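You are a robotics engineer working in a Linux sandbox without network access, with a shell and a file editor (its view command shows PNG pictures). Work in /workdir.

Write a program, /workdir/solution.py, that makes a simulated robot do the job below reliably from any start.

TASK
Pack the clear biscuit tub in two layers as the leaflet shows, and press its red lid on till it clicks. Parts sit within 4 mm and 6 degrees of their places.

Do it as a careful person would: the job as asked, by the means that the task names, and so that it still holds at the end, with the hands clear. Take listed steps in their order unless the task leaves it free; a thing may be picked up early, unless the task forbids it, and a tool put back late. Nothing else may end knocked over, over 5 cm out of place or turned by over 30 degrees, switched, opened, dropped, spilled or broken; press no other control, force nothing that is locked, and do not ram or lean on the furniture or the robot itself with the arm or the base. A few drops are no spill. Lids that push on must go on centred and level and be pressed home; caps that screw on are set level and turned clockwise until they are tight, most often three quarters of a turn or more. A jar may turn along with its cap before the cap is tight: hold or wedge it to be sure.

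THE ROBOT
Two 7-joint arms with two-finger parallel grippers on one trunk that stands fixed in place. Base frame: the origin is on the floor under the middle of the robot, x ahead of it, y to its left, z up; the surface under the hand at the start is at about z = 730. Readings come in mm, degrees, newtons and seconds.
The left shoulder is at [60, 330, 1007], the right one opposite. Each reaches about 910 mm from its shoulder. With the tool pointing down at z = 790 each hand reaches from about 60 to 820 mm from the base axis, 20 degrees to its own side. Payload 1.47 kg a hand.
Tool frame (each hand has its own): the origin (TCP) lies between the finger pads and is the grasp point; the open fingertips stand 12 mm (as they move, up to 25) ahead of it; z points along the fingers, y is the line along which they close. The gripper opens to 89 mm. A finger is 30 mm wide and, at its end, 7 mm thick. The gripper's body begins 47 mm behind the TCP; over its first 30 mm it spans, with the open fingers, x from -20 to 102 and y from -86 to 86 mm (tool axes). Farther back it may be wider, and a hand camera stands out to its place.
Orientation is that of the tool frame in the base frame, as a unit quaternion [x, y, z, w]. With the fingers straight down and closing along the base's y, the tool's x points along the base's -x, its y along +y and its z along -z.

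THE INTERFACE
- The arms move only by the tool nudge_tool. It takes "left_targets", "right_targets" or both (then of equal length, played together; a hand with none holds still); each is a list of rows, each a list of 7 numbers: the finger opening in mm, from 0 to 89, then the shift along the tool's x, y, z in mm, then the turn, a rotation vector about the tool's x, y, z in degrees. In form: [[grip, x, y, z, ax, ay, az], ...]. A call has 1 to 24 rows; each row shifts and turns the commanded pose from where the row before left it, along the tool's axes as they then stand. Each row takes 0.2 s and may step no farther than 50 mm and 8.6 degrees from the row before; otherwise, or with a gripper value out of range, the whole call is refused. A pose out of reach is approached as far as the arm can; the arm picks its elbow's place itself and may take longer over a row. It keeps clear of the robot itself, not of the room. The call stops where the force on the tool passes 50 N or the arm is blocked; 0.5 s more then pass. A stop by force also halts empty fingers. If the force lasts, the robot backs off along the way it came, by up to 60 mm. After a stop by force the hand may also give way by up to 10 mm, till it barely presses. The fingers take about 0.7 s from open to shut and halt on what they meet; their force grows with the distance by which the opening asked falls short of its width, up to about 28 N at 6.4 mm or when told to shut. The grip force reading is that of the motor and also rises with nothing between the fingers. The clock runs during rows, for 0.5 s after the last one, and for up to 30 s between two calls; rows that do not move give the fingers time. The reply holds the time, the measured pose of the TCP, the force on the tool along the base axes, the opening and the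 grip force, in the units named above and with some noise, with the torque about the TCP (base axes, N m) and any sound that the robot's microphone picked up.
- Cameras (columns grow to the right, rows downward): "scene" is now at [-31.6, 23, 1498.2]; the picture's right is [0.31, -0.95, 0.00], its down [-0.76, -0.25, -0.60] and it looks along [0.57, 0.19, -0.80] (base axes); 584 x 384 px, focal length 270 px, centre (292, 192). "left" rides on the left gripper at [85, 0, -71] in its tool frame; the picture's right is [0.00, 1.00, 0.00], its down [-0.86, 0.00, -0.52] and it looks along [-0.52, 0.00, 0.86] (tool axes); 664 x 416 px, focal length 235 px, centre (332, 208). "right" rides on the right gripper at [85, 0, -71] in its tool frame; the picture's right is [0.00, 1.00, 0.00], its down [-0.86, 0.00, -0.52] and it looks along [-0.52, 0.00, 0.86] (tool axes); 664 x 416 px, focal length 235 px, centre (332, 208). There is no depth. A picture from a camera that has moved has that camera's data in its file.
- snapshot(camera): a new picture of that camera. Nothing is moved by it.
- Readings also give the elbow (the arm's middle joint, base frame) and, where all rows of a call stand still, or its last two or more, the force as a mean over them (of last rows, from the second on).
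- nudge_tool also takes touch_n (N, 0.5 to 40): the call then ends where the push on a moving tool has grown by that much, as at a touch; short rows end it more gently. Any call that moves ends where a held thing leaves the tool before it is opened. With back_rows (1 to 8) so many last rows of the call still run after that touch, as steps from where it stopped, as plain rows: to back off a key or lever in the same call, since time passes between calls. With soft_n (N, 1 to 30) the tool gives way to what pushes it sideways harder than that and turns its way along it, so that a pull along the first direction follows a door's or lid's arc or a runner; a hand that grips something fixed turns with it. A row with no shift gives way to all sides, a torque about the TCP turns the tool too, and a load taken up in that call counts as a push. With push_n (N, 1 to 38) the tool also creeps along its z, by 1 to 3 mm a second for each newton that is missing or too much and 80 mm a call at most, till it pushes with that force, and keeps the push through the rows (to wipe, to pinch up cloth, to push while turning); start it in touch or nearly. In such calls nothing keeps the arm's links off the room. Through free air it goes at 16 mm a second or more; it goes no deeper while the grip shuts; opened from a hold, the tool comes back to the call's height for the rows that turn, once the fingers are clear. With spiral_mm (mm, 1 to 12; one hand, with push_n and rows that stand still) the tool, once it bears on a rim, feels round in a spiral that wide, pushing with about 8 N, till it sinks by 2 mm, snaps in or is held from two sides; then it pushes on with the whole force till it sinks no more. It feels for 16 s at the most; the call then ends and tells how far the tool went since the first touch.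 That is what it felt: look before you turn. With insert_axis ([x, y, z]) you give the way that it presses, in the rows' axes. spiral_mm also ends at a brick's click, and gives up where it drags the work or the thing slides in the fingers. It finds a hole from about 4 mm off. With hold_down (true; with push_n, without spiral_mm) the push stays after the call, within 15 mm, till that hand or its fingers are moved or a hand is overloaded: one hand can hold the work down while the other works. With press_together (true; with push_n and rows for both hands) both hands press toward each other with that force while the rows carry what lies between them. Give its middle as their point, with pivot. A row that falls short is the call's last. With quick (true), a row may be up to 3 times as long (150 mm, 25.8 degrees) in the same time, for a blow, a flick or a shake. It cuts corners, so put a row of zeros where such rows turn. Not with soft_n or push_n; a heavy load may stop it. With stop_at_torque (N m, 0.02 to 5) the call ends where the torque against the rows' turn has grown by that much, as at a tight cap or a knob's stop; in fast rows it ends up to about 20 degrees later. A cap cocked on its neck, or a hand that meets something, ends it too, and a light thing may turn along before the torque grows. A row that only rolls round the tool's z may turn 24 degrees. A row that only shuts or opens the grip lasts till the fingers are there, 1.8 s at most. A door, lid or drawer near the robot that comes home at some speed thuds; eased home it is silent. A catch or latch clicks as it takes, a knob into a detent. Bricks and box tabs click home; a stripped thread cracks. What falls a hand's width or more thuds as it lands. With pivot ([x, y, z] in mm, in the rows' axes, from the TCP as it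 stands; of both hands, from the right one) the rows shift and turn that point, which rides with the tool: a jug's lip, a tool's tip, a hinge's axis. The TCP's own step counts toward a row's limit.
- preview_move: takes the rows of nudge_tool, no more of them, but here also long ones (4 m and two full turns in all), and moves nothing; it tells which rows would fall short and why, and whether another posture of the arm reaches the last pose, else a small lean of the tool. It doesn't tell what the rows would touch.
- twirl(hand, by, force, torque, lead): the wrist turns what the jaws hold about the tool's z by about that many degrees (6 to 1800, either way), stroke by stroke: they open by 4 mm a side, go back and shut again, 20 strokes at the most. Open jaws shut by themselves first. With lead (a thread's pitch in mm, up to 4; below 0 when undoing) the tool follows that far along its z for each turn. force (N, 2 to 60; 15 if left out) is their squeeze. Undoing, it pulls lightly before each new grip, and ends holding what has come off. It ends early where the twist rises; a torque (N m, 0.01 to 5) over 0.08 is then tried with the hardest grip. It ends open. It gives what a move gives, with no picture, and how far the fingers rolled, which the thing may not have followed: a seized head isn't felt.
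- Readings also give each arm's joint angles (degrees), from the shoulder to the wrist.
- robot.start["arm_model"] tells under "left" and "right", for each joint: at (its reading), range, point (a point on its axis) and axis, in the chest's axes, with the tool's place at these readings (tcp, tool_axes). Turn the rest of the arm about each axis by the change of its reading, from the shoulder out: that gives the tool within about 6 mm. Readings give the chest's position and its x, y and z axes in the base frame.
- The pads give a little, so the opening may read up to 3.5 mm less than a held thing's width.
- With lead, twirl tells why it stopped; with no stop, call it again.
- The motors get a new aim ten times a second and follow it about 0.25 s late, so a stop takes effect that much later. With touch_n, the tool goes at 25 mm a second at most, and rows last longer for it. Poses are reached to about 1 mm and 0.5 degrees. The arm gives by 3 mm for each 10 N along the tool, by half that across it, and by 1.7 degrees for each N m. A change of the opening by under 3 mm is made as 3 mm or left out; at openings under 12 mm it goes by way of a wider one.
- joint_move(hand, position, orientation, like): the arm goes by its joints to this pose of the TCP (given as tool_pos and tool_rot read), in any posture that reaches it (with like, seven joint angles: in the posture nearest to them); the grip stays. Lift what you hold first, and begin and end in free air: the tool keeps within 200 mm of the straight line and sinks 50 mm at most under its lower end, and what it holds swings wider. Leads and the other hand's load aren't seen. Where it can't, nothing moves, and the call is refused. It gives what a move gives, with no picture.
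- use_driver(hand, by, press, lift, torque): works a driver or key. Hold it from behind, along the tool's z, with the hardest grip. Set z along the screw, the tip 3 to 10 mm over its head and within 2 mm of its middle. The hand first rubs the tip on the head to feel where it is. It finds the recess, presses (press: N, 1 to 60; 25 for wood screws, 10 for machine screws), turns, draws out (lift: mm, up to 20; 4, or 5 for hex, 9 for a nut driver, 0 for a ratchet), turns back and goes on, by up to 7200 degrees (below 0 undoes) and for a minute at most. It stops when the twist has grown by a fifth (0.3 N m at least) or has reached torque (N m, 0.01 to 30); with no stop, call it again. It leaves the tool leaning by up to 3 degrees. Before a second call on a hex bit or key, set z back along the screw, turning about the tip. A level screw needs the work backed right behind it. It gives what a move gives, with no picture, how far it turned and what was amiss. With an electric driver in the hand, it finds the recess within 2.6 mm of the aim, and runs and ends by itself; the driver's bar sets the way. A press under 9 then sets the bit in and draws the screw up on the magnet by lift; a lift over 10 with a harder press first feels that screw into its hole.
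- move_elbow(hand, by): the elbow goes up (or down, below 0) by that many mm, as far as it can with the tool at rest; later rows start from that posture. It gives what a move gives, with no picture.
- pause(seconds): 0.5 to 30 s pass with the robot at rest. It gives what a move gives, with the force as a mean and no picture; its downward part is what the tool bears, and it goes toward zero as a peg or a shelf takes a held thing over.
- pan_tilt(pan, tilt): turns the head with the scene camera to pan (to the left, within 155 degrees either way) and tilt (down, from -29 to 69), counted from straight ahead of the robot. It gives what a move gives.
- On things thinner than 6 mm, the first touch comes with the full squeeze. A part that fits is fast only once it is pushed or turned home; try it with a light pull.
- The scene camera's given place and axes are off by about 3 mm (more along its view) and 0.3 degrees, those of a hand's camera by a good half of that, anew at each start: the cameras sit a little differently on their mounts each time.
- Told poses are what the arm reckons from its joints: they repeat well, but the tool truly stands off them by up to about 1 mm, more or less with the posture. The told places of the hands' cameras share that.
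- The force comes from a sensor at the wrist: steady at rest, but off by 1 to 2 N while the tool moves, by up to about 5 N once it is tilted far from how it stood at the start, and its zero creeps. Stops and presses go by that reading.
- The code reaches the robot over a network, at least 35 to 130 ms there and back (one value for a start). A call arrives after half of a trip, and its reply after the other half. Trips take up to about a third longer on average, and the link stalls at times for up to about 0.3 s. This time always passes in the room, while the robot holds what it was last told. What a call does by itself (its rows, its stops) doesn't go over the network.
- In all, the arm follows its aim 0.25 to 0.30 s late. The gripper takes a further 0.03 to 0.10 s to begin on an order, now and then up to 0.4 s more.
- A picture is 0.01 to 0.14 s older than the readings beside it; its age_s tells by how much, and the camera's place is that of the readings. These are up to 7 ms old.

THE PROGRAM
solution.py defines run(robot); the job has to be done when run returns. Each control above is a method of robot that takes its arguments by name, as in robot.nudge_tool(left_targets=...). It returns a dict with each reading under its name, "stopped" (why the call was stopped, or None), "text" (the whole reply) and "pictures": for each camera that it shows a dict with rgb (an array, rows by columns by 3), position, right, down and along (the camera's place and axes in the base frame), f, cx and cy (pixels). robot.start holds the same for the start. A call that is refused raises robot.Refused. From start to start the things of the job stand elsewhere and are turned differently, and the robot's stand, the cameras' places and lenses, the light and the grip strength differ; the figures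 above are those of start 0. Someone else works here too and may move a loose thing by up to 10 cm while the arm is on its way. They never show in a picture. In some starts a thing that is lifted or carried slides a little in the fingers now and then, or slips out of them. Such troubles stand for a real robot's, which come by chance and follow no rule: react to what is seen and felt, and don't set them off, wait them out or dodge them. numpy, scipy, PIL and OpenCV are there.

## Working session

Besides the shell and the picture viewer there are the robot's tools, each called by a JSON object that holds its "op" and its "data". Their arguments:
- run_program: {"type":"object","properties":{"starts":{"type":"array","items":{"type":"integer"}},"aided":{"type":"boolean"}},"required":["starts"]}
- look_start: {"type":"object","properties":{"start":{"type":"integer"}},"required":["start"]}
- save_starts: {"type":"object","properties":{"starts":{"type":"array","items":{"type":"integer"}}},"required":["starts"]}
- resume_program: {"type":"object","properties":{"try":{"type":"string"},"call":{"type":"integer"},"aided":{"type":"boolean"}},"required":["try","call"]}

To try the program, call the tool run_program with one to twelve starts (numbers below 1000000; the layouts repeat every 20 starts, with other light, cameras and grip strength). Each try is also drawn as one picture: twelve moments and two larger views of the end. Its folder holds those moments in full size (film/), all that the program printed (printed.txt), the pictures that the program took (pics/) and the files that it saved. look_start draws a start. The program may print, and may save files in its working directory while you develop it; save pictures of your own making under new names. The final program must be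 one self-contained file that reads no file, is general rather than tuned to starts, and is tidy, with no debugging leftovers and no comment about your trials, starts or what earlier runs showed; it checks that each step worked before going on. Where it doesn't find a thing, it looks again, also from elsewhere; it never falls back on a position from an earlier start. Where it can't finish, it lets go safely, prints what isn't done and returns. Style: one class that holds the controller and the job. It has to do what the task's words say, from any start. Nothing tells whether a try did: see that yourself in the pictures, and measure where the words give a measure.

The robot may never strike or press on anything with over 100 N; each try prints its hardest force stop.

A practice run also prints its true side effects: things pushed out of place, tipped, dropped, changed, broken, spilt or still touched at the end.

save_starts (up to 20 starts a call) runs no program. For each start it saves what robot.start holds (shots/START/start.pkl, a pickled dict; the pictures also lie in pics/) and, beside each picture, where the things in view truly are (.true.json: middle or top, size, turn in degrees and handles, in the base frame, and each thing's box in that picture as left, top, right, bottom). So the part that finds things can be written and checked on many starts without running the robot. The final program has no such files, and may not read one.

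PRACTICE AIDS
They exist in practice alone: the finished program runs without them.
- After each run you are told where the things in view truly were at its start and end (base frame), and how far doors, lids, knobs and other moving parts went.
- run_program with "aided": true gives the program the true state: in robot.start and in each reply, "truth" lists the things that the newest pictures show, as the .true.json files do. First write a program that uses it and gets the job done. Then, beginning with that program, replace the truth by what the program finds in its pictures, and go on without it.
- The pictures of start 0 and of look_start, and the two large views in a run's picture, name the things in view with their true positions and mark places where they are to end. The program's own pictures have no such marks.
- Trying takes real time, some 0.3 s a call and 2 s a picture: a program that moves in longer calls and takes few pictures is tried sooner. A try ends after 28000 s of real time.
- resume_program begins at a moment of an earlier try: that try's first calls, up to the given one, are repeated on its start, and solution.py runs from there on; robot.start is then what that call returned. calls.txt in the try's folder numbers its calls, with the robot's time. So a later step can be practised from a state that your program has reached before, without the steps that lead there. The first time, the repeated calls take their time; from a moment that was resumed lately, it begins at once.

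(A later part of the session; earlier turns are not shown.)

```bash
cd /workdir && cat src/c_plan.py
```

```text
# ---------------------------------------------------------------- the parts and their places

NAMES = {'tub': 'tub', 'wells': 'well insert', 'biscuit': 'pineapple biscuit', 'ribs': 'ribbed insert',
         'stick': 'cheese stick', 'lid': 'lid'}
ORDER = ('wells', 'biscuit', 'ribs', 'stick', 'lid')
RIM = 62.0                                            # the tub's height
SHEET = 4.0                                           # how far a baking sheet lifts what lies on it
SAFE = TABLE + RIM + 14                               # nothing that travels hangs lower than this
SAG = 18.0                                            # plates travel this much higher, as they may sag in the fingers
SEAT = {'wells': 4.0, 'ribs': 33.0, 'lid': 55.5}      # the height of their undersides in the packed tub
UNDER = {'wells': 'tub', 'biscuit': 'wells', 'ribs': 'wells', 'stick': 'ribs', 'lid': 'ribs'}
SLOTS = {'biscuit': [pose(x, y, 3) for y in (28, -28) for x in (-50, 50, 0)],
         'stick': [pose(x, 0, 3, 90) for x in (-56, 56, -23, 23)]}

# The upright blocks that a part is made of: x, y, half length, half width, corner radius, height.
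BLOCKS = {
    'wells': [(0, 0, 79.5, 54.5, 9, 3), (0, 0, 16, 5, 1, 28)]
             + [(x, y, 4, 4, 4, 29) for x in (-71, 71) for y in (-47, 47)],
    'ribs': [(0, 0, 79.5, 54.5, 9, 3), (0, 0, 4, 15, 1, 23)],
    'lid': [(0, 0, 87.5, 62.5, 12, 10), (0, 0, 30, 8, 1, 35)],
    'biscuit': [(0, 0, 15, 15, 15, 20)],
    'stick': [(0, 0, 29.5, 8, 3, 15)],
    'bump': [(0, 0, 8, 8, 8, 2)],
    'tub': [(0, y, 84, 1.5, 0, RIM) for y in (-57.5, 57.5)] + [(x, 0, 1.5, 59, 0, RIM) for x in (-82.5, 82.5)]
           + [(x, y, 4, 4, 3, RIM) for x in (-81, 81) for y in (-56, 56)],
}


@dataclass(eq=False)
class Part:
    """A loose part."""
    kind: str
    pose: np.ndarray
    strayed: bool = False                             # it lies where it was moved to or has fallen
    tumbled: bool = False                             # a fallen biscuit or stick whose pose is only roughly known
    upset: bool = False                               # its top isn't up, but more toward its +y


def covers(kind, T, other):
    """Whether the origin of the other pose lies within the plan of a part at T."""
    return plan_distance(apply(np.linalg.inv(T), other[:3, 3]), SHAPES[kind].half) < 0


def part_pieces(kind, T):
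    """Corners of a part's blocks."""
    return [apply(T, box((x - a, x + a), (y - b, y + b), (0, top))) for x, y, a, b, _, top in BLOCKS[kind]]


def clearance(points, parts, wall):
    """For each set of points, the least distance to these parts and to the leaflet.

    The parts count as solid below their tops, so the result also holds for the way straight up. The leaflet leans back
    by about 20 degrees from its foot, which is no nearer than x = wall.
    """
    gaps = ((wall - points[..., 0]) * 0.94 + (points[..., 2] - TABLE) * 0.34).min(axis=-1)
    heights = points[..., 2].reshape(-1, points.shape[-2]).min(axis=0)
    for kind, T in parts:
        for x, y, a, b, radius, top in BLOCKS[kind]:
            low = heights < T[2, 3] + top + 10
            if low.any():
                local = apply(np.linalg.inv(T), points[..., low, :]) - (x, y, top)
                side, above = plan_distance(local, (a, b), radius), local[..., 2]
                gap = np.hypot(np.maximum(side, 0), np.maximum(above, 0)) + np.minimum(np.maximum(side, above), 0)
                gaps = np.minimum(gaps, gap.min(axis=-1))
    return gaps


def rear(kind, T):
    """How far from the robot a part extends."""
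    return apply(T, SHAPES[kind].points)[:, 0].max()


# ---------------------------------------------------------------- grasps and reach

SIDE = {'left': 1, 'right': -1}


def make_grasp(yaw, pitch, roll, width, centre, depth, floor, cost, squeeze, spare):
    """The tool's pose in a part's frame: the pads reach up to depth past the centre, but stay above the floor."""
    G = hand_pose((0, 0, 0), yaw, pitch, roll)
    drop = 15 * abs(G[2, 0]) + (width / 2 + 7) * abs(G[2, 1])
    depth = min(depth, (centre[2] - floor - drop) / -G[2, 2])
    G[:3, 3] = np.array(centre) + (depth - tip_lead(width)) * G[:3, 2]
    return Record(pose=G, width=width, depth=depth, ask=max(width - squeeze, 0), wide=width + spare,
                  loose=width + min(spare, 5), cost=cost + (pitch / 12) ** 2 + (roll / 8) ** 2)


def all_grasps():
    """The grasps of each kind of part: plates by their handles, biscuits and sticks gently by their sides."""
    grasps = {kind: [] for kind in NAMES}
    for pitch in (-15, -10, -5, 0, 5, 10, 15, 20, 25, 30):
        for kind, yaw, width, height, floor, cost in (
                ('wells', 0, 10, 20, 10, 0), ('wells', 90, 32, 20, 8, 0.5), ('ribs', 90, 8, 17, 9, 0),
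                ('ribs', 0, 30, 17, 6, 0.5), ('lid', 90, 60, 25, 13, 0), ('lid', 0, 16, 25, 13, 1.5)):
            grasps[kind].append(make_grasp(yaw, pitch, 0, width, (0, 0, height), 15, floor, cost, 20, 14))
        grasps['stick'].append(make_grasp(90, pitch, 0, 58, (0, 0, 10), 4, 3.5, 0.3, 4.5, 10))
        for along, roll in product((0, -26, 26), (0, -5, 5)):
            grasps['stick'].append(make_grasp(0, pitch, roll, 15.5, (along, 0, 10), 4, 3.5, abs(along) / 20, 4.5, 10))
        for roll in (0, -5, 5, -8, 8, -11, 11):
            grasps['biscuit'].append(make_grasp(0, pitch, roll, 28.5, (0, 0, 8), 2.5, 1.2, 0, 3.5, 11))
    return {kind: [grasp for grasp in options if grasp.depth >= 0] for kind, options in grasps.items()}


GRASPS = all_grasps()

# To roll an upset part over: a leaning grasp at the pads' lower corner, and the angle by which the part is turned.
ROLLS = {'biscuit': (make_grasp(-90, 45, 0, 28.5, (0, -4.2, 15.7), 5, 1.2, 0, 4.5, 14), 103),
         'stick': (make_grasp(-90, 30, 0, 58, (0, -6.1, 11), 3, 1.2, 0, 4.5, 12), 65)}


def arm_line(hand, T):
    """The direction from an arm's shoulder to its tool."""
    return np.degrees(np.arctan2(T[..., 1, 3] - 330 * SIDE[hand], T[..., 0, 3] - 60))


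def wrist_turn(hand, T):
    """The hand's yaw from the line of its arm, counted the way in which its wrist has room."""
    yaw = np.degrees(np.arctan2(-T[..., 1, 0], -T[..., 0, 0]))
    return wrap(SIDE[hand] * (yaw - arm_line(hand, T)) - 95) + 95


def strain(hand, T):
    """How awkward these tool poses are for an arm; infinite if it can't take them."""
    axis = T[..., :3, 2]
    wrist = T[..., :3, 3] - 247 * axis - (60, 330 * SIDE[hand], 1007)
    along = np.sum(wrist * axis, axis=-1)
    stretch = np.hypot(along, np.linalg.norm(wrist - along[..., None] * axis, axis=-1) - 76)
    turn = abs(wrist_turn(hand, T) - 95)
    cost = (np.maximum(stretch - 590, 0) / 25) ** 2 + (np.maximum(turn - 80, 0) / 20) ** 2
    return np.where((stretch < 638) & (turn < 103), cost, np.inf)


def leg(hand, A, B, step=40.0):
    """Poses from A, not included, to B in steps that fit a row.

    The hand turns the way its wrist allows, and its lean changes directly, so the way is in reach if the ends are.
    """
    ends = []
    for T in (A, B):
        yaw = arm_line(hand, T) + SIDE[hand] * wrist_turn(hand, T)
        ends.append(np.r_[between(np.eye(4), T @ np.linalg.inv(hand_pose((0, 0, 0), yaw))), yaw])
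    change = ends[1] - ends[0]
    count = int(max(np.linalg.norm(change[:3]) / step, np.linalg.norm(change[3:]) / 7.0)) + 1
    return [twist(at[:6]) @ hand_pose((0, 0, 0), at[6]) for at in np.linspace(*ends, count + 1)[1:]]


def turns_of(kind):
    """The turns about the vertical that leave a part looking the same."""
    return np.array([pose(yaw=yaw) for yaw in range(0, 360, 5 if kind == 'biscuit' else 180)])


def hover(T, cloud, height):
    """The pose straight above T at which the lowest of these tool points is at the height."""
    return shifted(T, z=height - apply(T, cloud)[:, 2].min())


def posture_costs(hand, poses, lift):
    """The strain of working at these poses and above them; hands whose camera is on the robot's side see better."""
    return np.maximum(strain(hand, poses), strain(hand, pose(z=lift) @ poses)) + 0.3 * (1 + poses[:, 0, 0])


def best_pose(poses, costs, opening, parts, wall):
    """The cheapest of these tool poses once the room round the gripper is counted in: its cost and its index."""
    usable = np.flatnonzero(np.isfinite(costs))
    for cloud in (gripper_cloud(opening)[::12], gripper_cloud(opening)):
        if not len(usable):
            return np.inf, None
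        room = clearance(cloud @ np.swapaxes(poses[usable, :3, :3], 1, 2) + poses[usable, None, :3, 3], parts, wall)
        totals = costs[usable] + np.where(room > 0.3, np.maximum(4 - room, 0) ** 2, np.inf)
        order = np.argsort(totals)[:12]
        usable, least = usable[order[np.isfinite(totals[order])]], totals.min()
    return (least, usable[0]) if len(usable) else (np.inf, None)


def plan_transfers(part, target, parts, wall, hands):
    """The best few ways to take a part to the target; hands tells the extra cost of each hand.

    A plan has a hand, a grasp, and the turns of the part's frame at which that grasp is used at either end.
    An upset part has the same turn at both ends, and is best gripped across its sides.
    """
    kind, source = part.kind, part.pose
    options, turns = [], turns_of(kind)
    for hand, grasp in product(hands, GRASPS[kind]):
        ends = [T @ turns @ grasp.pose for T in (source, target)]
        costs = [posture_costs(hand, poses, SAFE + 15 - T[2, 3]) for poses, T in zip(ends, (source, target))]
        if part.upset:
            costs = [costs[0] + costs[1] + 6 * (ends[0][:, :3, 1] @ source[:3, 1]) ** 2, np.zeros(len(turns))]
        options.append((grasp.cost + hands[hand] + costs[0].min() + costs[1].min(), hand, grasp, ends, costs))
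    nearby = [[(other, T) for other, T in parts if np.linalg.norm(T[:2, 3] - end[:2, 3]) < BLOCKS[other][0][2] + reach]
              for end, reach in ((source, 110), (target, 60))]
    plans = []
    for least, hand, grasp, ends, costs in sorted(options, key=lambda option: option[0]):
        if not np.isfinite(least) or (len(plans) >= 4 and least > plans[0].cost):
            break
        put_cost, put = best_pose(ends[1], costs[1], grasp.loose, nearby[1], wall)
        if put is not None:
            take_cost, take = best_pose(ends[0], costs[0], grasp.wide, nearby[0], max(wall, rear(kind, source) + 8))
            if take is not None:
                plans.append(Record(hand=hand, grasp=grasp, take=turns[take], put=turns[take if part.upset else put],
                                    cost=grasp.cost + hands[hand] + take_cost + put_cost))
                plans.sort(key=lambda plan: plan.cost)
    return plans[:6]
```

```bash
cd /workdir && head -c 29000 src/d_job.py
```

```text
# ---------------------------------------------------------------- the job

OPEN = 89.0
POSTURE = [-72, 38, 102, 111, -34, 86, -140]          # elbow forward and half out: no joint comes near its end
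FIELD = (620, 30), (300, 560)                         # the middle and half size of the table area that is searched
PATIENCE = 9                                          # extra attempts in one step of the leaflet


class Trouble(Exception):
    """A step didn't work."""


class Packer:
    """Drives the arms, keeps track of the parts and packs them one by one."""

    def __init__(self, robot):
        self.robot = robot
        self.reading = dict(robot.start)
        self.grip = {hand: OPEN for hand in SIDE}
        self.table, self.mount = {}, {}               # per camera: the table's colour and the camera's place
        self.hand = 'left'                            # the hand that is at work
        self.held = None                              # the part in that hand, posed in the tool frame
        self.loose = []                               # the parts that aren't packed yet
        self.bumps = []                               # where the fingers have met something unforeseen
        self.spot = {}                                # per kind: a place on the table that one of them has left
        self.base = None                              # the pose of the tub
        self.filled = {kind: set() for kind in ORDER}
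        self.wall = np.inf                            # the leaflet stands behind this x
        self.clicked = False

    # ------------------------------------------------------------ moving

    def call(self, name, **arguments):
        """Calls one of the robot's controls, and takes note of what is read and heard."""
        try:
            reply = getattr(self.robot, name)(**arguments)
        except self.robot.Refused as refusal:
            raise Trouble(f'{name} was refused: {refusal}') from refusal
        self.reading.update(reply)
        self.clicked |= any(sound in str(reply.get('heard')) for sound in ('snap', 'click'))
        return reply

    def tool(self):
        """The pose of the hand that is at work."""
        T = pose(*self.reading[f'{self.hand}_tool_pos'])
        T[:3, :3] = Rotation.from_quat(self.reading[f'{self.hand}_tool_rot']).as_matrix()
        return T

    def opening(self):
        return self.reading[f'{self.hand}_opening']

    def load(self):
        return np.r_[self.reading[f'{self.hand}_force'], self.reading[f'{self.hand}_moment']]

    def rows(self, path, still=0):
        """The rows that lead from where the tool is along a path of poses."""
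        steps = [between(A, B) for A, B in zip([self.tool(), *path], path)] + [np.zeros(6)] * still
        return [[float(self.grip[self.hand]), *map(float, step)] for step in steps]

    def play(self, path, still=2, **guard):
        """Follows a path of poses, then rests. Returns why it was stopped, or None."""
        rows, stopped = self.rows(path, still), None
        while rows and not stopped:
            stopped = self.call('nudge_tool', **{f'{self.hand}_targets': rows[:24]}, **guard)['stopped']
            rows = rows[24:]
        if self.held and self.opening() < self.held.grasp.width - 2.2:
            kind, self.held = self.held.kind, None
            raise Trouble(f'the {NAMES[kind]} slipped out of the fingers')
        return stopped

        self.grip[self.hand] = opening
        self.play([], still=3)

    def cloud(self):
        """Points on the hand and on what it holds, in the tool frame."""
        pieces = part_pieces(self.held.kind, self.held.pose) if self.held else []
        fingers = [gripper_cloud(round(opening)) for opening in (self.opening(), self.grip[self.hand])]
        return np.concatenate(fingers + pieces)

    def ceiling(self):
        """The height above which the hands can travel freely."""
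        return max([SAFE] + [piece[:, 2].max() + 14 for part in self.obstacles() for piece in part_pieces(*part)])

    def above(self, T):
        """The pose straight above T at which the hand, and what it holds, is clear of everything."""
        return hover(T, self.cloud(), self.ceiling())

    def way_to(self, goal):
        """The path to a pose in free air: straight up first, then across, keeping off the parts and the leaflet."""
        cloud, start = self.cloud(), self.tool()
        ceiling = self.ceiling() + (SAG if self.held and self.held.kind in SEAT else 0)
        way = [start, max(start, hover(start, cloud, ceiling), key=lambda T: T[2, 3])]
        for T in leg(self.hand, way[1], goal)[:-1]:
            points = apply(T, cloud)
            back, up = min(clearance(points, [], self.wall) - 8, 0), max(ceiling - points[:, 2].min(), 0)
            way.append(shifted(T, x=back, z=up))
        return [T for A, B in zip(way, way[1:] + [goal]) for T in leg(self.hand, A, B, 45)]

    def travel(self, goal):
        """Goes to a pose in free air. An arm that doesn't get there tries again, at last from its working posture."""
        for attempt in range(3):
            if attempt == 2:
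                self.unfold()
            stopped = self.play(self.way_to(goal))
            if np.linalg.norm(between(self.tool(), goal)) < (4 if stopped else 10):
                return
        raise Trouble(f"the {self.hand} arm doesn't get through: {stopped or 'it falls short'}")

    def align(self, goal, within=0.7):
        """Goes straight to a pose close by, and trims the arm's error away."""
        for _ in range(4):
            shift, turn = (goal - self.tool())[:3, 3], between(self.tool(), goal)[3:]
            if np.linalg.norm(shift * (1, 1, 0.3)) < within and np.linalg.norm(turn) < 0.8 * within:
                return
            self.play(leg(self.hand, self.tool(), goal, 15))
        if np.linalg.norm(between(self.tool(), goal)) > 3:
            raise Trouble(f"the {self.hand} arm can't get where it should")

    def lower(self, goal, beyond=0.0, touch=2.5, up=UP):
        """Feels its way down to a pose, and by so much beyond it. Returns how far above the pose the tool ended."""
        height = (self.tool() - goal)[:3, 3] @ up
        heights = np.r_[np.arange(height - 5, 6, -5), np.arange(min(height - 1.5, 6), -beyond, -1.5), -beyond]
        self.play([shifted(goal, *(z * up)) for z in heights], touch_n=touch)
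        return (self.tool() - goal)[:3, 3] @ up

    def rise(self, by):
        self.play(leg(self.hand, self.tool(), shifted(self.tool(), z=by), 12))

    def lift(self):
        """Takes the hand straight up, clear of everything, unless it is there already."""
        goal = self.above(self.tool())
        if goal[2, 3] > self.tool()[2, 3] + 3:
            self.travel(goal)

    def unfold(self):
        """Brings the arm into its working posture, high above its side of the table."""
        goal = hand_pose((490, 30 + 230 * SIDE[self.hand], 1000), 0, -6)
        self.play(self.way_to(goal))
        try:
            self.call('joint_move', hand=self.hand, position=goal[:3, 3].tolist(), like=POSTURE,
                      orientation=Rotation.from_matrix(goal[:3, :3]).as_quat().tolist())
        except Trouble as trouble:
            print(f'The {self.hand} arm keeps its posture: {trouble}')

    def park(self):
        """Takes the hand out of the way, high on its own side."""
        self.travel(hand_pose((380, 520 * SIDE[self.hand], 1000), 60 * SIDE[self.hand]))

    def use(self, hand):
        """Sets this hand to work; the other one makes way."""
        if hand != self.hand:
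            self.park()
            self.hand = hand

    def can_reach(self, poses):
        """Whether the arm can go through these poses from the posture it is in."""
        path = [T for A, B in zip([self.tool(), *poses], poses) for T in leg(self.hand, A, B)[::-8][::-1]]
        return 'fall short' not in self.robot.preview_move(**{f'{self.hand}_targets': self.rows(path)})['text']

    # ------------------------------------------------------------ looking

    def snap(self):
        return self.call('snapshot', camera=self.hand)['pictures'][self.hand]

    def view(self, picture):
        """The view in a picture that the hand has just taken, less what its fingers hide."""
        T = self.tool()
        view = make_view(picture, T @ self.mount[self.hand], self.table[self.hand])
        view.tool = T
        return hide(view, [apply(T, piece) for piece in gripper_pieces(self.opening())])

    def look(self):
        return self.view(self.snap())

    def look_at(self, x, y, height):
        """Looks down on a point of the table from this height above it, with an empty hand."""
        options = []
        for hand, back, pitch in product(SIDE, (0, 30, 60, 90, 130, 180, 240), (0, 10, 20)):
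            T = hand_pose((x - back, y, TABLE + height))
            yaw = SIDE[hand] * max(SIDE[hand] * arm_line(hand, T) + 10, 0)
            T = hand_pose(T[:3, 3], yaw, pitch)
            cramp = max(15 - clearance(apply(T, gripper_cloud(OPEN)[::6]), [], self.wall), 0)
            options.append((strain(hand, T) + back / 40 + pitch / 30 + 2 * (hand != self.hand) + cramp, hand, T))
        _, hand, T = min(options, key=lambda option: option[0])
        self.use(hand)
        self.lift()
        self.grip[hand] = OPEN
        self.travel(max(T, self.above(T), key=lambda at: at[2, 3]))
        return self.look()

    def past_held(self, view):
        """The view less what the held part hides."""
        return hide(view, part_pieces(self.held.kind, view.tool @ self.held.pose), 5) if self.held else view

    def vantage(self, T, kind):
        """The pose near T from which the camera sees the tub or a layer well, past the hand and what it holds."""
        cloud, seat, best = self.cloud(), self.seat(kind), (np.inf, T)
        blank = Record(camera=self.mount[self.hand], f=235.0, centre=np.array([332, 208]), tool=np.eye(4),
                       seen=np.pad(np.ones((400, 648), np.uint8), 8))
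        blank = self.past_held(hide(blank, gripper_pieces(self.opening())))
        shifts = product(range(-90, 91, 15), range(-90, 91, 15), (0, 25, 50))
        for x, y, z in sorted(shifts, key=np.linalg.norm):
            at = shifted(T, x, y, z)
            points, normals = contour(SHAPES[kind], seat, (at @ blank.camera)[:3, 3])
            local = apply(np.linalg.inv(at) @ seat, points)
            nearness = 150 / np.linalg.norm(local - blank.camera[:3, 3], axis=1)
            weights = sample(blank.seen, project(blank, local)) * nearness ** 2
            sides = np.maximum(np.c_[normals[:, :2], -normals[:, :2]], 0).T ** 2 @ weights
            axes = sides[:2] + sides[2:]
            cost = np.sum(10 / (axes + 0.1)) - 0.2 * np.tanh(sides / 8).sum() + np.hypot(x, y) / 600
            cost += strain(self.hand, at) / 20
            if cost < best[0] and clearance(apply(at, cloud), [], self.wall) > 6:
                best = cost, at
                if kind != 'tub' and axes.min() > 12:
                    break
        return best[1]

    def calibrate(self):
        """Learns the table's colour and the camera's true place from where the hand is. Returns its view."""
        pictures = [self.robot.start['pictures'][self.hand]]
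        for shift in (40, -80, 40, 0):
            pictures.append(self.snap())
            self.table[self.hand] = table_colour(pictures[-1]['rgb'])
            self.mount[self.hand] = find_mount(pictures, self.opening(), self.table[self.hand])
            if self.mount[self.hand] is not None:
                return self.view(pictures[-1])
            self.travel(shifted(self.tool(), y=shift))
        raise Trouble(f"the {self.hand} camera can't make out its own fingers")

    # ------------------------------------------------------------ what is where

    def seat(self, kind):
        """The pose of the tub, or of a plate that sits in it."""
        return self.base @ pose(z=SEAT.get(kind, 0))

    def places(self, kind):
        """The poses in which the parts of a kind belong."""
        return [self.seat(UNDER[kind]) @ slot for slot in SLOTS[kind]] if kind in SLOTS else [self.seat(kind)]

    def open_slots(self, kind):
        """The numbers of a kind's places that are still empty."""
        return [slot for slot in range(len(SLOTS.get(kind, [0]))) if slot not in self.filled[kind]]

    def spare(self, kind):
        """The loose parts of a kind."""
        return [part for part in self.loose if part.kind == kind]

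    def missing(self, kind):
        """How many parts of a kind are neither packed nor known to lie anywhere."""
        return len(self.open_slots(kind)) - len(self.spare(kind))

    def obstacles(self, but=None):
        """The kind and pose of everything that the hand has to keep off."""
        parts = [(part.kind, part.pose) for part in self.loose if part is not but] + [('bump', T) for T in self.bumps]
        if self.base is None:
            return parts
        packed = [(kind, self.places(kind)[slot]) for kind in ORDER for slot in self.filled[kind]]
        return parts + [('tub', self.base)] + packed

    def set_base(self, T):
        """Takes the tub's pose from that of the tub or of a layer in it; its places keep their numbers."""
        before = -90 if self.base is None else yaw_of(self.base)
        self.base = pose(T[0, 3], T[1, 3], TABLE, before + wrap(yaw_of(T) - before, 180))

    def note_level(self, views, kind, centre, span):
        """Notes the parts of a kind that show upright and level outside the tub, or corrects their poses."""
        results = locate(views, kind, TABLE + (SHEET if kind in SLOTS else 0), centre, span)
        others = [part for part in self.obstacles() if part[0] != kind and part[0] in NAMES]
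        for T in (result.pose for result in results if not any(covers(*other, result.pose) for other in others)):
            if kind in SLOTS and not (T[0, 3] < self.wall + 25 and browning(views, kind, T)[0]):
                continue
            known = [part for part in self.spare(kind) if np.linalg.norm((part.pose - T)[:2, 3]) < 14]
            if known:
                known[0].pose = T
            elif self.missing(kind) > 0:
                self.loose.append(Part(kind, T))

    def survey(self):
        """Looks over the table with both hands and notes where the parts are."""
        views = []
        for self.hand in ('right', 'left'):
            self.unfold()
            views.append(self.calibrate())
        self.hand = 'right'
        self.park()
        self.hand = 'left'
        for kind in SEAT:
            self.note_level(views, kind, *FIELD)
        farthest = max((part.pose[0, 3] for part in self.loose), default=FIELD[0][0]) + 110
        guesses = [T[:2, 3] for T in candidates(views, 'tub', TABLE, *FIELD) if T[0, 3] < farthest]
        for x, y in guesses + [(farthest - 140, y) for y in (60, 220, -100)]:
            self.wall = min(x + 55, farthest - 55)
            if self.find_base('tub', x, y):
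                break
        else:
            raise Trouble("the tub wasn't found")
        for kind in SLOTS:
            self.note_level(views, kind, *FIELD)

    def find_base(self, kind, x, y):
        """Finds the tub near a point, bare or by its uppermost layer, and makes sure of it in a second view."""
        view = self.look_at(x - 30, y, 170)
        found = locate([view], kind, TABLE + SEAT.get(kind, 0), (x, y), (170, 190), 0.42)
        known = self.base is not None
        if known:                                     # farther off, a bare baking sheet might pass for the white insert
            found = [first for first in found if np.linalg.norm((first.pose - self.base)[:2, 3]) < 125]
        for first in found[:2]:
            closer = self.look_at(first.pose[0, 3] - 15, first.pose[1, 3] + 25, 150)
            second = measure_guess(closer, kind, first.pose)
            if second.share > 0.42 and np.linalg.norm(between(first.pose, second.pose)) < 4:
                self.set_base(fit([view, closer], SHAPES[kind], second.pose, (2, 2, 0, 0, 0, 1)).pose)
                self.wall = max(self.wall * known, rear('tub', self.base) + 8)
                return True
        return False

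    def see(self, view, kind):
        """Whether the view shows the tub, or this layer in it, where it should be. If so, its pose is corrected."""
        view = self.past_held(view)
        result = measure(view, kind, self.seat(kind), 4, 2)
        if not convincing(result, 0.4):
            # Close before the leaflet only the tub's near rim shows, which is too little to correct its pose.
            return kind == 'tub' and result.share > 0.5
        if kind == 'ribs':
            if result.share < 0.55:                   # its ribs, and the sticks on it, may pass for half an outline
                return False
            sticks = [part_pieces(*part)[0] for part in self.obstacles() if part[0] == 'stick']
            view = hide(view, sticks + part_pieces(kind, result.pose)[1:], 4)
            result = fit([view], FRAMES, result.pose, (1, 1, 0, 0, 0, 0.5))
        self.set_base(result.pose)
        return True

    def shows(self, view, kind, slot):
        """Whether the view shows a part sitting in this place."""
        place = self.places(kind)[slot]
        if kind == 'biscuit':
            return shows_clove(view, place)
        if kind == 'stick':
            result = measure(view, kind, place, 4, 3)
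            error = between(place, result.pose)
            return convincing(result, 0.4) and np.linalg.norm(error[:2]) < 3.5 and abs(error[5]) < 5
        return self.see(view, kind)

    def inspect(self, kind):
        """Looks into the tub: where it stands now, and which of the parts of a kind that were set in are there."""
        believed, self.filled[kind] = self.filled[kind], set()
        layer = kind if kind in SEAT and believed else UNDER[kind]
        for x, y, height in ((0, 0, 120), (-20, 30, 150), (-20, -30, 150), (0, 0, 200)):
            view = self.look_at(self.base[0, 3] + x, self.base[1, 3] + y, height)
            if self.see(view, layer):
                self.filled[kind] |= {slot for slot in believed if self.shows(view, kind, slot)}
                if self.filled[kind] == believed:
                    return
            else:
                self.find_base(layer, self.base[0, 3] + x, self.base[1, 3] + 2 * y)

    def note_fallen(self, views, kind, centre):
        """Notes a part that has fallen near the centre, however it lies."""
        alike = [part for part in self.obstacles() if part[0] == kind or part[0] == 'stick' and kind == 'biscuit']
        T = locate_fallen(views, kind, centre, [piece for part in alike for piece in part_pieces(*part)])
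        if T is not None and kind in SLOTS:
            upright, side = browning(views, kind, T)
            T = max(T @ turns_of(kind), key=lambda turned: turned[:2, 1] @ side)
            self.loose.append(Part(kind, T, tumbled=True, upset=not upright))
        elif T is not None:
            self.loose.append(Part(kind, T))

    def search(self, kind, near):
        """Looks for lost parts from three sides: round a point, then round the tub, then farther off."""
        known, views = list(self.loose), []
        centres = [near] + [self.base[:2, 3] + step for step in ((0, 0), (-150, 0), (-80, -240), (-80, 240))]
        for centre, (k, (x, y, height)) in product(centres, enumerate(((0, 0, 170), (-30, 90, 200), (-30, -90, 200)))):
            if self.missing(kind) <= 0:
                break
            views = views[:k] + [self.look_at(centre[0] + x, centre[1] + y, height)]
            if kind in SLOTS:
                self.note_level(views[-1:], kind, centre, (190, 190))
            if len(views) == 3 and self.missing(kind) > 0:
                self.note_fallen(views, kind, centre)
        for part in self.loose:
            part.strayed |= part not in known

    # ------------------------------------------------------------ handling

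    def choose_plan(self, part, target):
        """A way to bring a part to the target that the arm can follow, with that arm at work, or None."""
        hands = {hand: float(hand != self.hand) for hand in SIDE}
        while hands:
            plans = plan_transfers(part, target, self.obstacles(part), self.wall, hands)
            if not plans:
                break
            self.use(plans[0].hand)
            for plan in plans:
                take, put = part.pose @ plan.take @ plan.grasp.pose, target @ plan.put @ plan.grasp.pose
                way = [self.above(take), take, shifted(take, z=80), shifted(put, z=SAFE + 10 - target[2, 3]), put]
                if plan.hand == self.hand and self.can_reach(way):
                    return plan
            self.unfold()
            del hands[self.hand]
        return None

    def sight(self, views, kind, T):
        """The pose of a part that should be at T, from the views taken on the way down to it, the last one first."""
        turn = 0 if kind == 'biscuit' else 3
        if len(views) == 1:
            result = measure(views[0], kind, T)
            there, T = convincing(result, 0.45), result.pose
        else:
            there = convincing(measure(views[0], kind, T, 2, 1), 0.35)
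            lean = 2 * (tilt_of(T) > 0.1)
            T = fit(views, SHAPES[kind], T, (3, 3, 4, lean, lean, turn)).pose
            floor = TABLE + SHEET * (kind in SLOTS and table_share(views[1], kind, T) < 0.5)
            if abs(floor - T[2, 3]) < 3.5 and tilt_of(T) < 1.5:
                T = fit(views, SHAPES[kind], pose(*T[:2, 3], floor, yaw_of(T)), (3, 3, 0, 0, 0, turn)).pose
        if not there:
            raise Trouble(f"the {NAMES[kind]} isn't where it was")
        return T

    def take(self, part, plan):
        """Grips a part; it is looked at twice on the way down."""
        kind, grasp, T = part.kind, plan.grasp, part.pose
        aim, up = plan.take @ grasp.pose, T[:3, 2]
        self.lift()
        self.grip[self.hand] = grasp.wide
        self.travel(self.above(T @ aim))
        self.loose.remove(part)
        if kind not in self.spot or not part.strayed:
            self.spot[kind] = T
        if not part.tumbled:
            views = [self.look()]
            T = self.sight(views, kind, T)
            self.align(shifted(T @ aim, *(24 * up)), 2)
            T = self.sight([self.look()] + views, kind, T)
        self.align(shifted(T @ aim, *(22 * up)))
        if self.lower(T @ aim, up=up) > 4:
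            tips = box((0,), (-grasp.wide / 2 - 3, grasp.wide / 2 + 3), (tip_lead(grasp.wide),))
            self.bumps += [pose(*tip) for tip in apply(self.tool(), tips)]
            raise Trouble(f'the fingers met something on the way to the {NAMES[kind]}')
        self.set_grip(grasp.ask)
        if abs(self.opening() - grasp.width) > 2.2:
            self.set_grip(grasp.wide)
            raise Trouble(f"the {NAMES[kind]} isn't well between the fingers")
        # The pads centre and square the part; in their own plane it stays as far off as the arm was.
        error = between(T @ aim, self.tool()) * (1, 0, 1, 0, 1, 0)
        self.held = Record(kind=kind, grasp=grasp, pose=np.linalg.inv(grasp.pose @ twist(error)))

    def see_held(self, view):
        """Corrects the held part's pose. Of a biscuit or stick the camera can only tell a clear slide."""
        result = measure_held(view, self.held.kind, self.held.pose)
        seen = np.linalg.inv(view.tool) @ result.pose
        if result.share > 0.6 and (self.held.kind in SEAT or np.linalg.norm((seen - self.held.pose)[:3, 3]) > 2.5):
            self.held.pose = seen

    def holding_at(self, T):
        """The pose of the tool that brings the held part to T."""
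        return T @ np.linalg.inv(self.held.pose)

    def aim(self, place):
        """Brings the held part over the tub, and sees how it is held and where the tub stands."""
        layer = UNDER[self.held.kind] if self.held.kind in SLOTS else 'tub'
        start = self.vantage(self.above(self.holding_at(self.base @ place)), layer)
        for T in (start, shifted(start, -15, 10, 20)):
            self.travel(T)
            view = self.look()
            self.see_held(view)
            if self.see(view, layer):
                return
        raise Trouble("the tub isn't where it was")

    def contact(self):
        """Presses lightly on what the held part has met. Returns where that is, in the frame of the tub."""
        self.rise(3)
        idle = self.load()
        self.play([shifted(self.tool(), z=z) for z in (-2.5, -4.5, -6)], still=3)
        load = self.load() - idle
        lever = np.array([-load[4], load[3], 0]) * 1000 / max(load[2], 1.0)
        return apply(np.linalg.inv(self.base), self.tool()[:3, 3] + lever)[:2]

    def seat_plate(self, place):
        """Lowers the held plate past the tub's rim; where it catches, it is moved over. Tells whether it got down."""
        kind, offset = self.held.kind, np.zeros(2)
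        entry = RIM - SEAT[kind]
        for _ in range(5):
            self.align(shifted(self.holding_at(self.base @ place), *offset, entry + 5), 1.5)
            self.see_held(self.look())
            goal = shifted(self.holding_at(self.base @ place), *offset)
            self.align(shifted(goal, z=entry + 3), 0.45)
            height = self.lower(goal, beyond=5)
            if height < 3 or abs(height - entry) > 5:
                break
            offset += (self.tool() - goal)[:2, 3]
            side = self.contact() / SHAPES['tub'].half
            side = np.sign(side) * (abs(side) >= 0.6 * abs(side).max())
            offset += self.base[:2, :2] @ side / max(np.linalg.norm(side), 1) * (1.2 if kind == 'lid' else -1.2)
            self.rise(7)
        return height < 3

    def seat_biscuit(self, place):
        """Lowers the held biscuit till it, or a fingertip, touches down. Tells whether that is in its well."""
        return self.lower(self.holding_at(self.base @ place), beyond=6) < 7

    def seat_stick(self, place):
        """Lowers the held stick, and feels to either side if it stops on a rib. Tells whether it got into its frame."""
        goal = self.holding_at(self.base @ place)

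        def feel(offset):
            at = shifted(goal, *(offset * self.base[:3, 0]))
            self.align(shifted(at, z=10), 0.45)
            return self.lower(at, beyond=6)

        if self.lower(shifted(goal, z=10)) > 2:
            return False
        heights = {}
        for offset in (0, 1.8, -1.8, 3.6, -3.6):
            heights[offset] = feel(offset)
            if heights[offset] < 1.6:
                return True
        # It may hang lower in the fingers than is known; then the frame is where it sinks farther than on the ribs.
        lowest = min(heights.values())
        inside = [offset for offset, height in heights.items() if height < lowest + 1.2]
        return max(heights.values()) > lowest + 2.2 and feel(np.mean(inside)) < lowest + 1.2

    def release(self):
        """Opens the fingers just enough, and takes them straight up."""
        grasp, self.held = self.held.grasp, None
        self.set_grip(grasp.loose)
        self.lift()

    def set_down(self, goal):
        """Lowers the held part outside the tub till it touches, with the tool at about this pose, and lets go."""
        self.travel(self.above(goal))
        self.lower(goal, beyond=10)
        self.release()

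    def put(self, plan, slot):
        """Sets the held part down in its place, and looks whether it sits there."""
        kind = self.held.kind
        place = np.linalg.inv(self.base) @ self.places(kind)[slot] @ plan.put
        seat = {'biscuit': self.seat_biscuit, 'stick': self.seat_stick}.get(kind, self.seat_plate)
        for _ in range(2):
            self.aim(place)
            self.align(self.above(self.holding_at(self.base @ place)), 0.7 if kind == 'biscuit' else 2)
            if seat(place):
                break
        else:
            raise Trouble(f'the {NAMES[kind]} catches above its place')
        self.filled[kind].add(slot)
        self.release()
        view = self.look()
        if kind in SLOTS:
            self.see(view, UNDER[kind])
        if not self.shows(view, kind, slot):
            raise Trouble(f"the {NAMES[kind]} isn't seen in its place")

    def put_back(self):
        """Sets the held part down on the free spot that one of its kind has left."""
        kind, spot = self.held.kind, self.spot[self.held.kind]
        goals = np.array([self.holding_at(spot @ turn) for turn in turns_of(kind)])
        costs = posture_costs(self.hand, goals, 80)
        wall = max(self.wall, rear(kind, spot) + 8)
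        _, index = best_pose(goals, costs, self.held.grasp.loose, self.obstacles(), wall)
        self.set_down(goals[np.argmin(costs) if index is None else index])
        self.loose.append(Part(kind, spot))

    def roll_over(self, part):
        """Takes an upset part with the hand leaning one way, and sets it down
```

```bash
cd /workdir && tail -c +29001 src/d_job.py
```

```text
 again with the hand leaning the other."""
        grasp, angle = ROLLS[part.kind]
        middle = pose(z=SHAPES[part.kind].profile[-1, 1] / 2)
        roll = middle @ pose(yaw=90 * SIDE[self.hand]) @ twist((0, 0, 0, angle, 0, 0)) @ np.linalg.inv(middle)
        self.take(part, Record(grasp=grasp, take=np.eye(4)))
        self.set_down(self.holding_at(part.pose @ roll))
        self.unfold()

    def retrieve(self, part):
        """Brings a tumbled part to the place that the well insert has left, and rolls it over there if it is upset.

        Tells whether an arm could get at it.
        """
        kind, spot = part.kind, self.spot['wells']
        hand = 'left' if spot[1, 3] > 0 else 'right'
        yaw = arm_line(hand, spot) + 10 * SIDE[hand] + 90          # its top then faces that arm
        target = pose(*spot[:2, 3], TABLE, yaw)
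        plan = self.choose_plan(part, target)
        if not plan:
            return False
        self.take(part, plan)
        self.set_down(self.holding_at(target @ plan.put))
        self.search(kind, spot[:2, 3])
        for found in self.spare(kind):
            if found.upset and covers('wells', spot, found.pose):
                found.pose = pose(*found.pose[:2, 3], TABLE, yaw)
                self.use(hand)
                self.roll_over(found)
                self.search(kind, spot[:2, 3])
        return True

    def transfer(self, kind):
        """Packs one part of a kind. One that no arm can bring all the way is first brought back to a free spot."""
        if not self.spare(kind):
            self.search(kind, self.spot.get(kind, self.base)[:2, 3])
        if any(part.tumbled and self.retrieve(part) for part in self.spare(kind)):
            return
        ready = [part for part in self.spare(kind) if not part.tumbled]
        for slot in self.open_slots(kind):
            target = self.places(kind)[slot]
            for part in sorted(ready, key=lambda part: np.linalg.norm((part.pose - target)[:2, 3])):
                plan = self.choose_plan(part, target)
                if plan:
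                    self.take(part, plan)
                    return self.put(plan, slot)
        for part in ready:
            plan = part.strayed and self.choose_plan(part, self.spot[kind])
            if plan:
                self.take(part, plan)
                return self.put_back()
        self.bumps = []
        if self.spare(kind):
            raise Trouble(f'no arm can bring a {NAMES[kind]} to its place')
        raise Trouble(f'a {NAMES[kind]} is lost')

    def recover(self, kind):
        """Frees the hand, then finds out anew where the tub and the parts of a kind are."""
        near = self.tool()[:2, 3]
        if self.held:
            self.put_back()
            self.find_base(UNDER[kind], *self.base[:2, 3])
        self.inspect(kind)
        self.search(kind, near)

    def pack(self, kind):
        """Packs all parts of a kind, and makes sure of it before they are covered."""
        troubled = False
        for _ in range(len(self.open_slots(kind)) + PATIENCE):
            try:
                if troubled:
                    self.recover(kind)
                troubled = False
                if self.open_slots(kind):
                    self.transfer(kind)
                if kind in SLOTS and not self.open_slots(kind):
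                    self.inspect(kind)
                if not self.open_slots(kind):
                    return
            except Trouble as trouble:
                print(f'Trouble: {trouble}.')
                troubled = True
        raise Trouble(f'the {NAMES[kind]} could not be packed')

    def press_lid(self, force):
        """Presses on the middle of the lid's handle with shut fingers."""
        self.set_grip(0)
        tips = apply(self.tool(), gripper_cloud(0))
        tip = tips[tips[:, 2] < tips[:, 2].min() + 1].mean(axis=0)
        goal = shifted(self.tool(), *(apply(self.seat('lid'), (0, 0, 35)) - tip))
        self.align(shifted(goal, z=8))
        self.lower(goal, beyond=force / 2 + 10, touch=force)
        self.rise(12)

    def close(self):
        """Presses the lid home. Till it has clicked, it is looked at anew and pressed harder."""
        for force in (9, 14, 19, 24):
            self.press_lid(force)
            if self.clicked:
                return
            self.inspect('lid')
            self.pack('lid')
        raise Trouble("the lid didn't click")

    def do_job(self):
        """Packs and closes the tub. However that ends, the hands are left empty and out of the way."""
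        try:
            self.survey()
            for kind in ORDER:
                self.pack(kind)
            self.close()
            print('The tub is packed and its lid has clicked.')
        except Trouble as trouble:
            undone = [NAMES[kind] for kind in ORDER if self.open_slots(kind)]
            print(f'Not done: {trouble}. Not in place: {", ".join(undone) or "nothing"}. The lid is not pressed home.')
        try:
            if self.held:
                self.put_back()
            self.park()
        except Trouble as trouble:
            print(f'The hand is not clear: {trouble}.')


def run(robot):
    Packer(robot).do_job()
```

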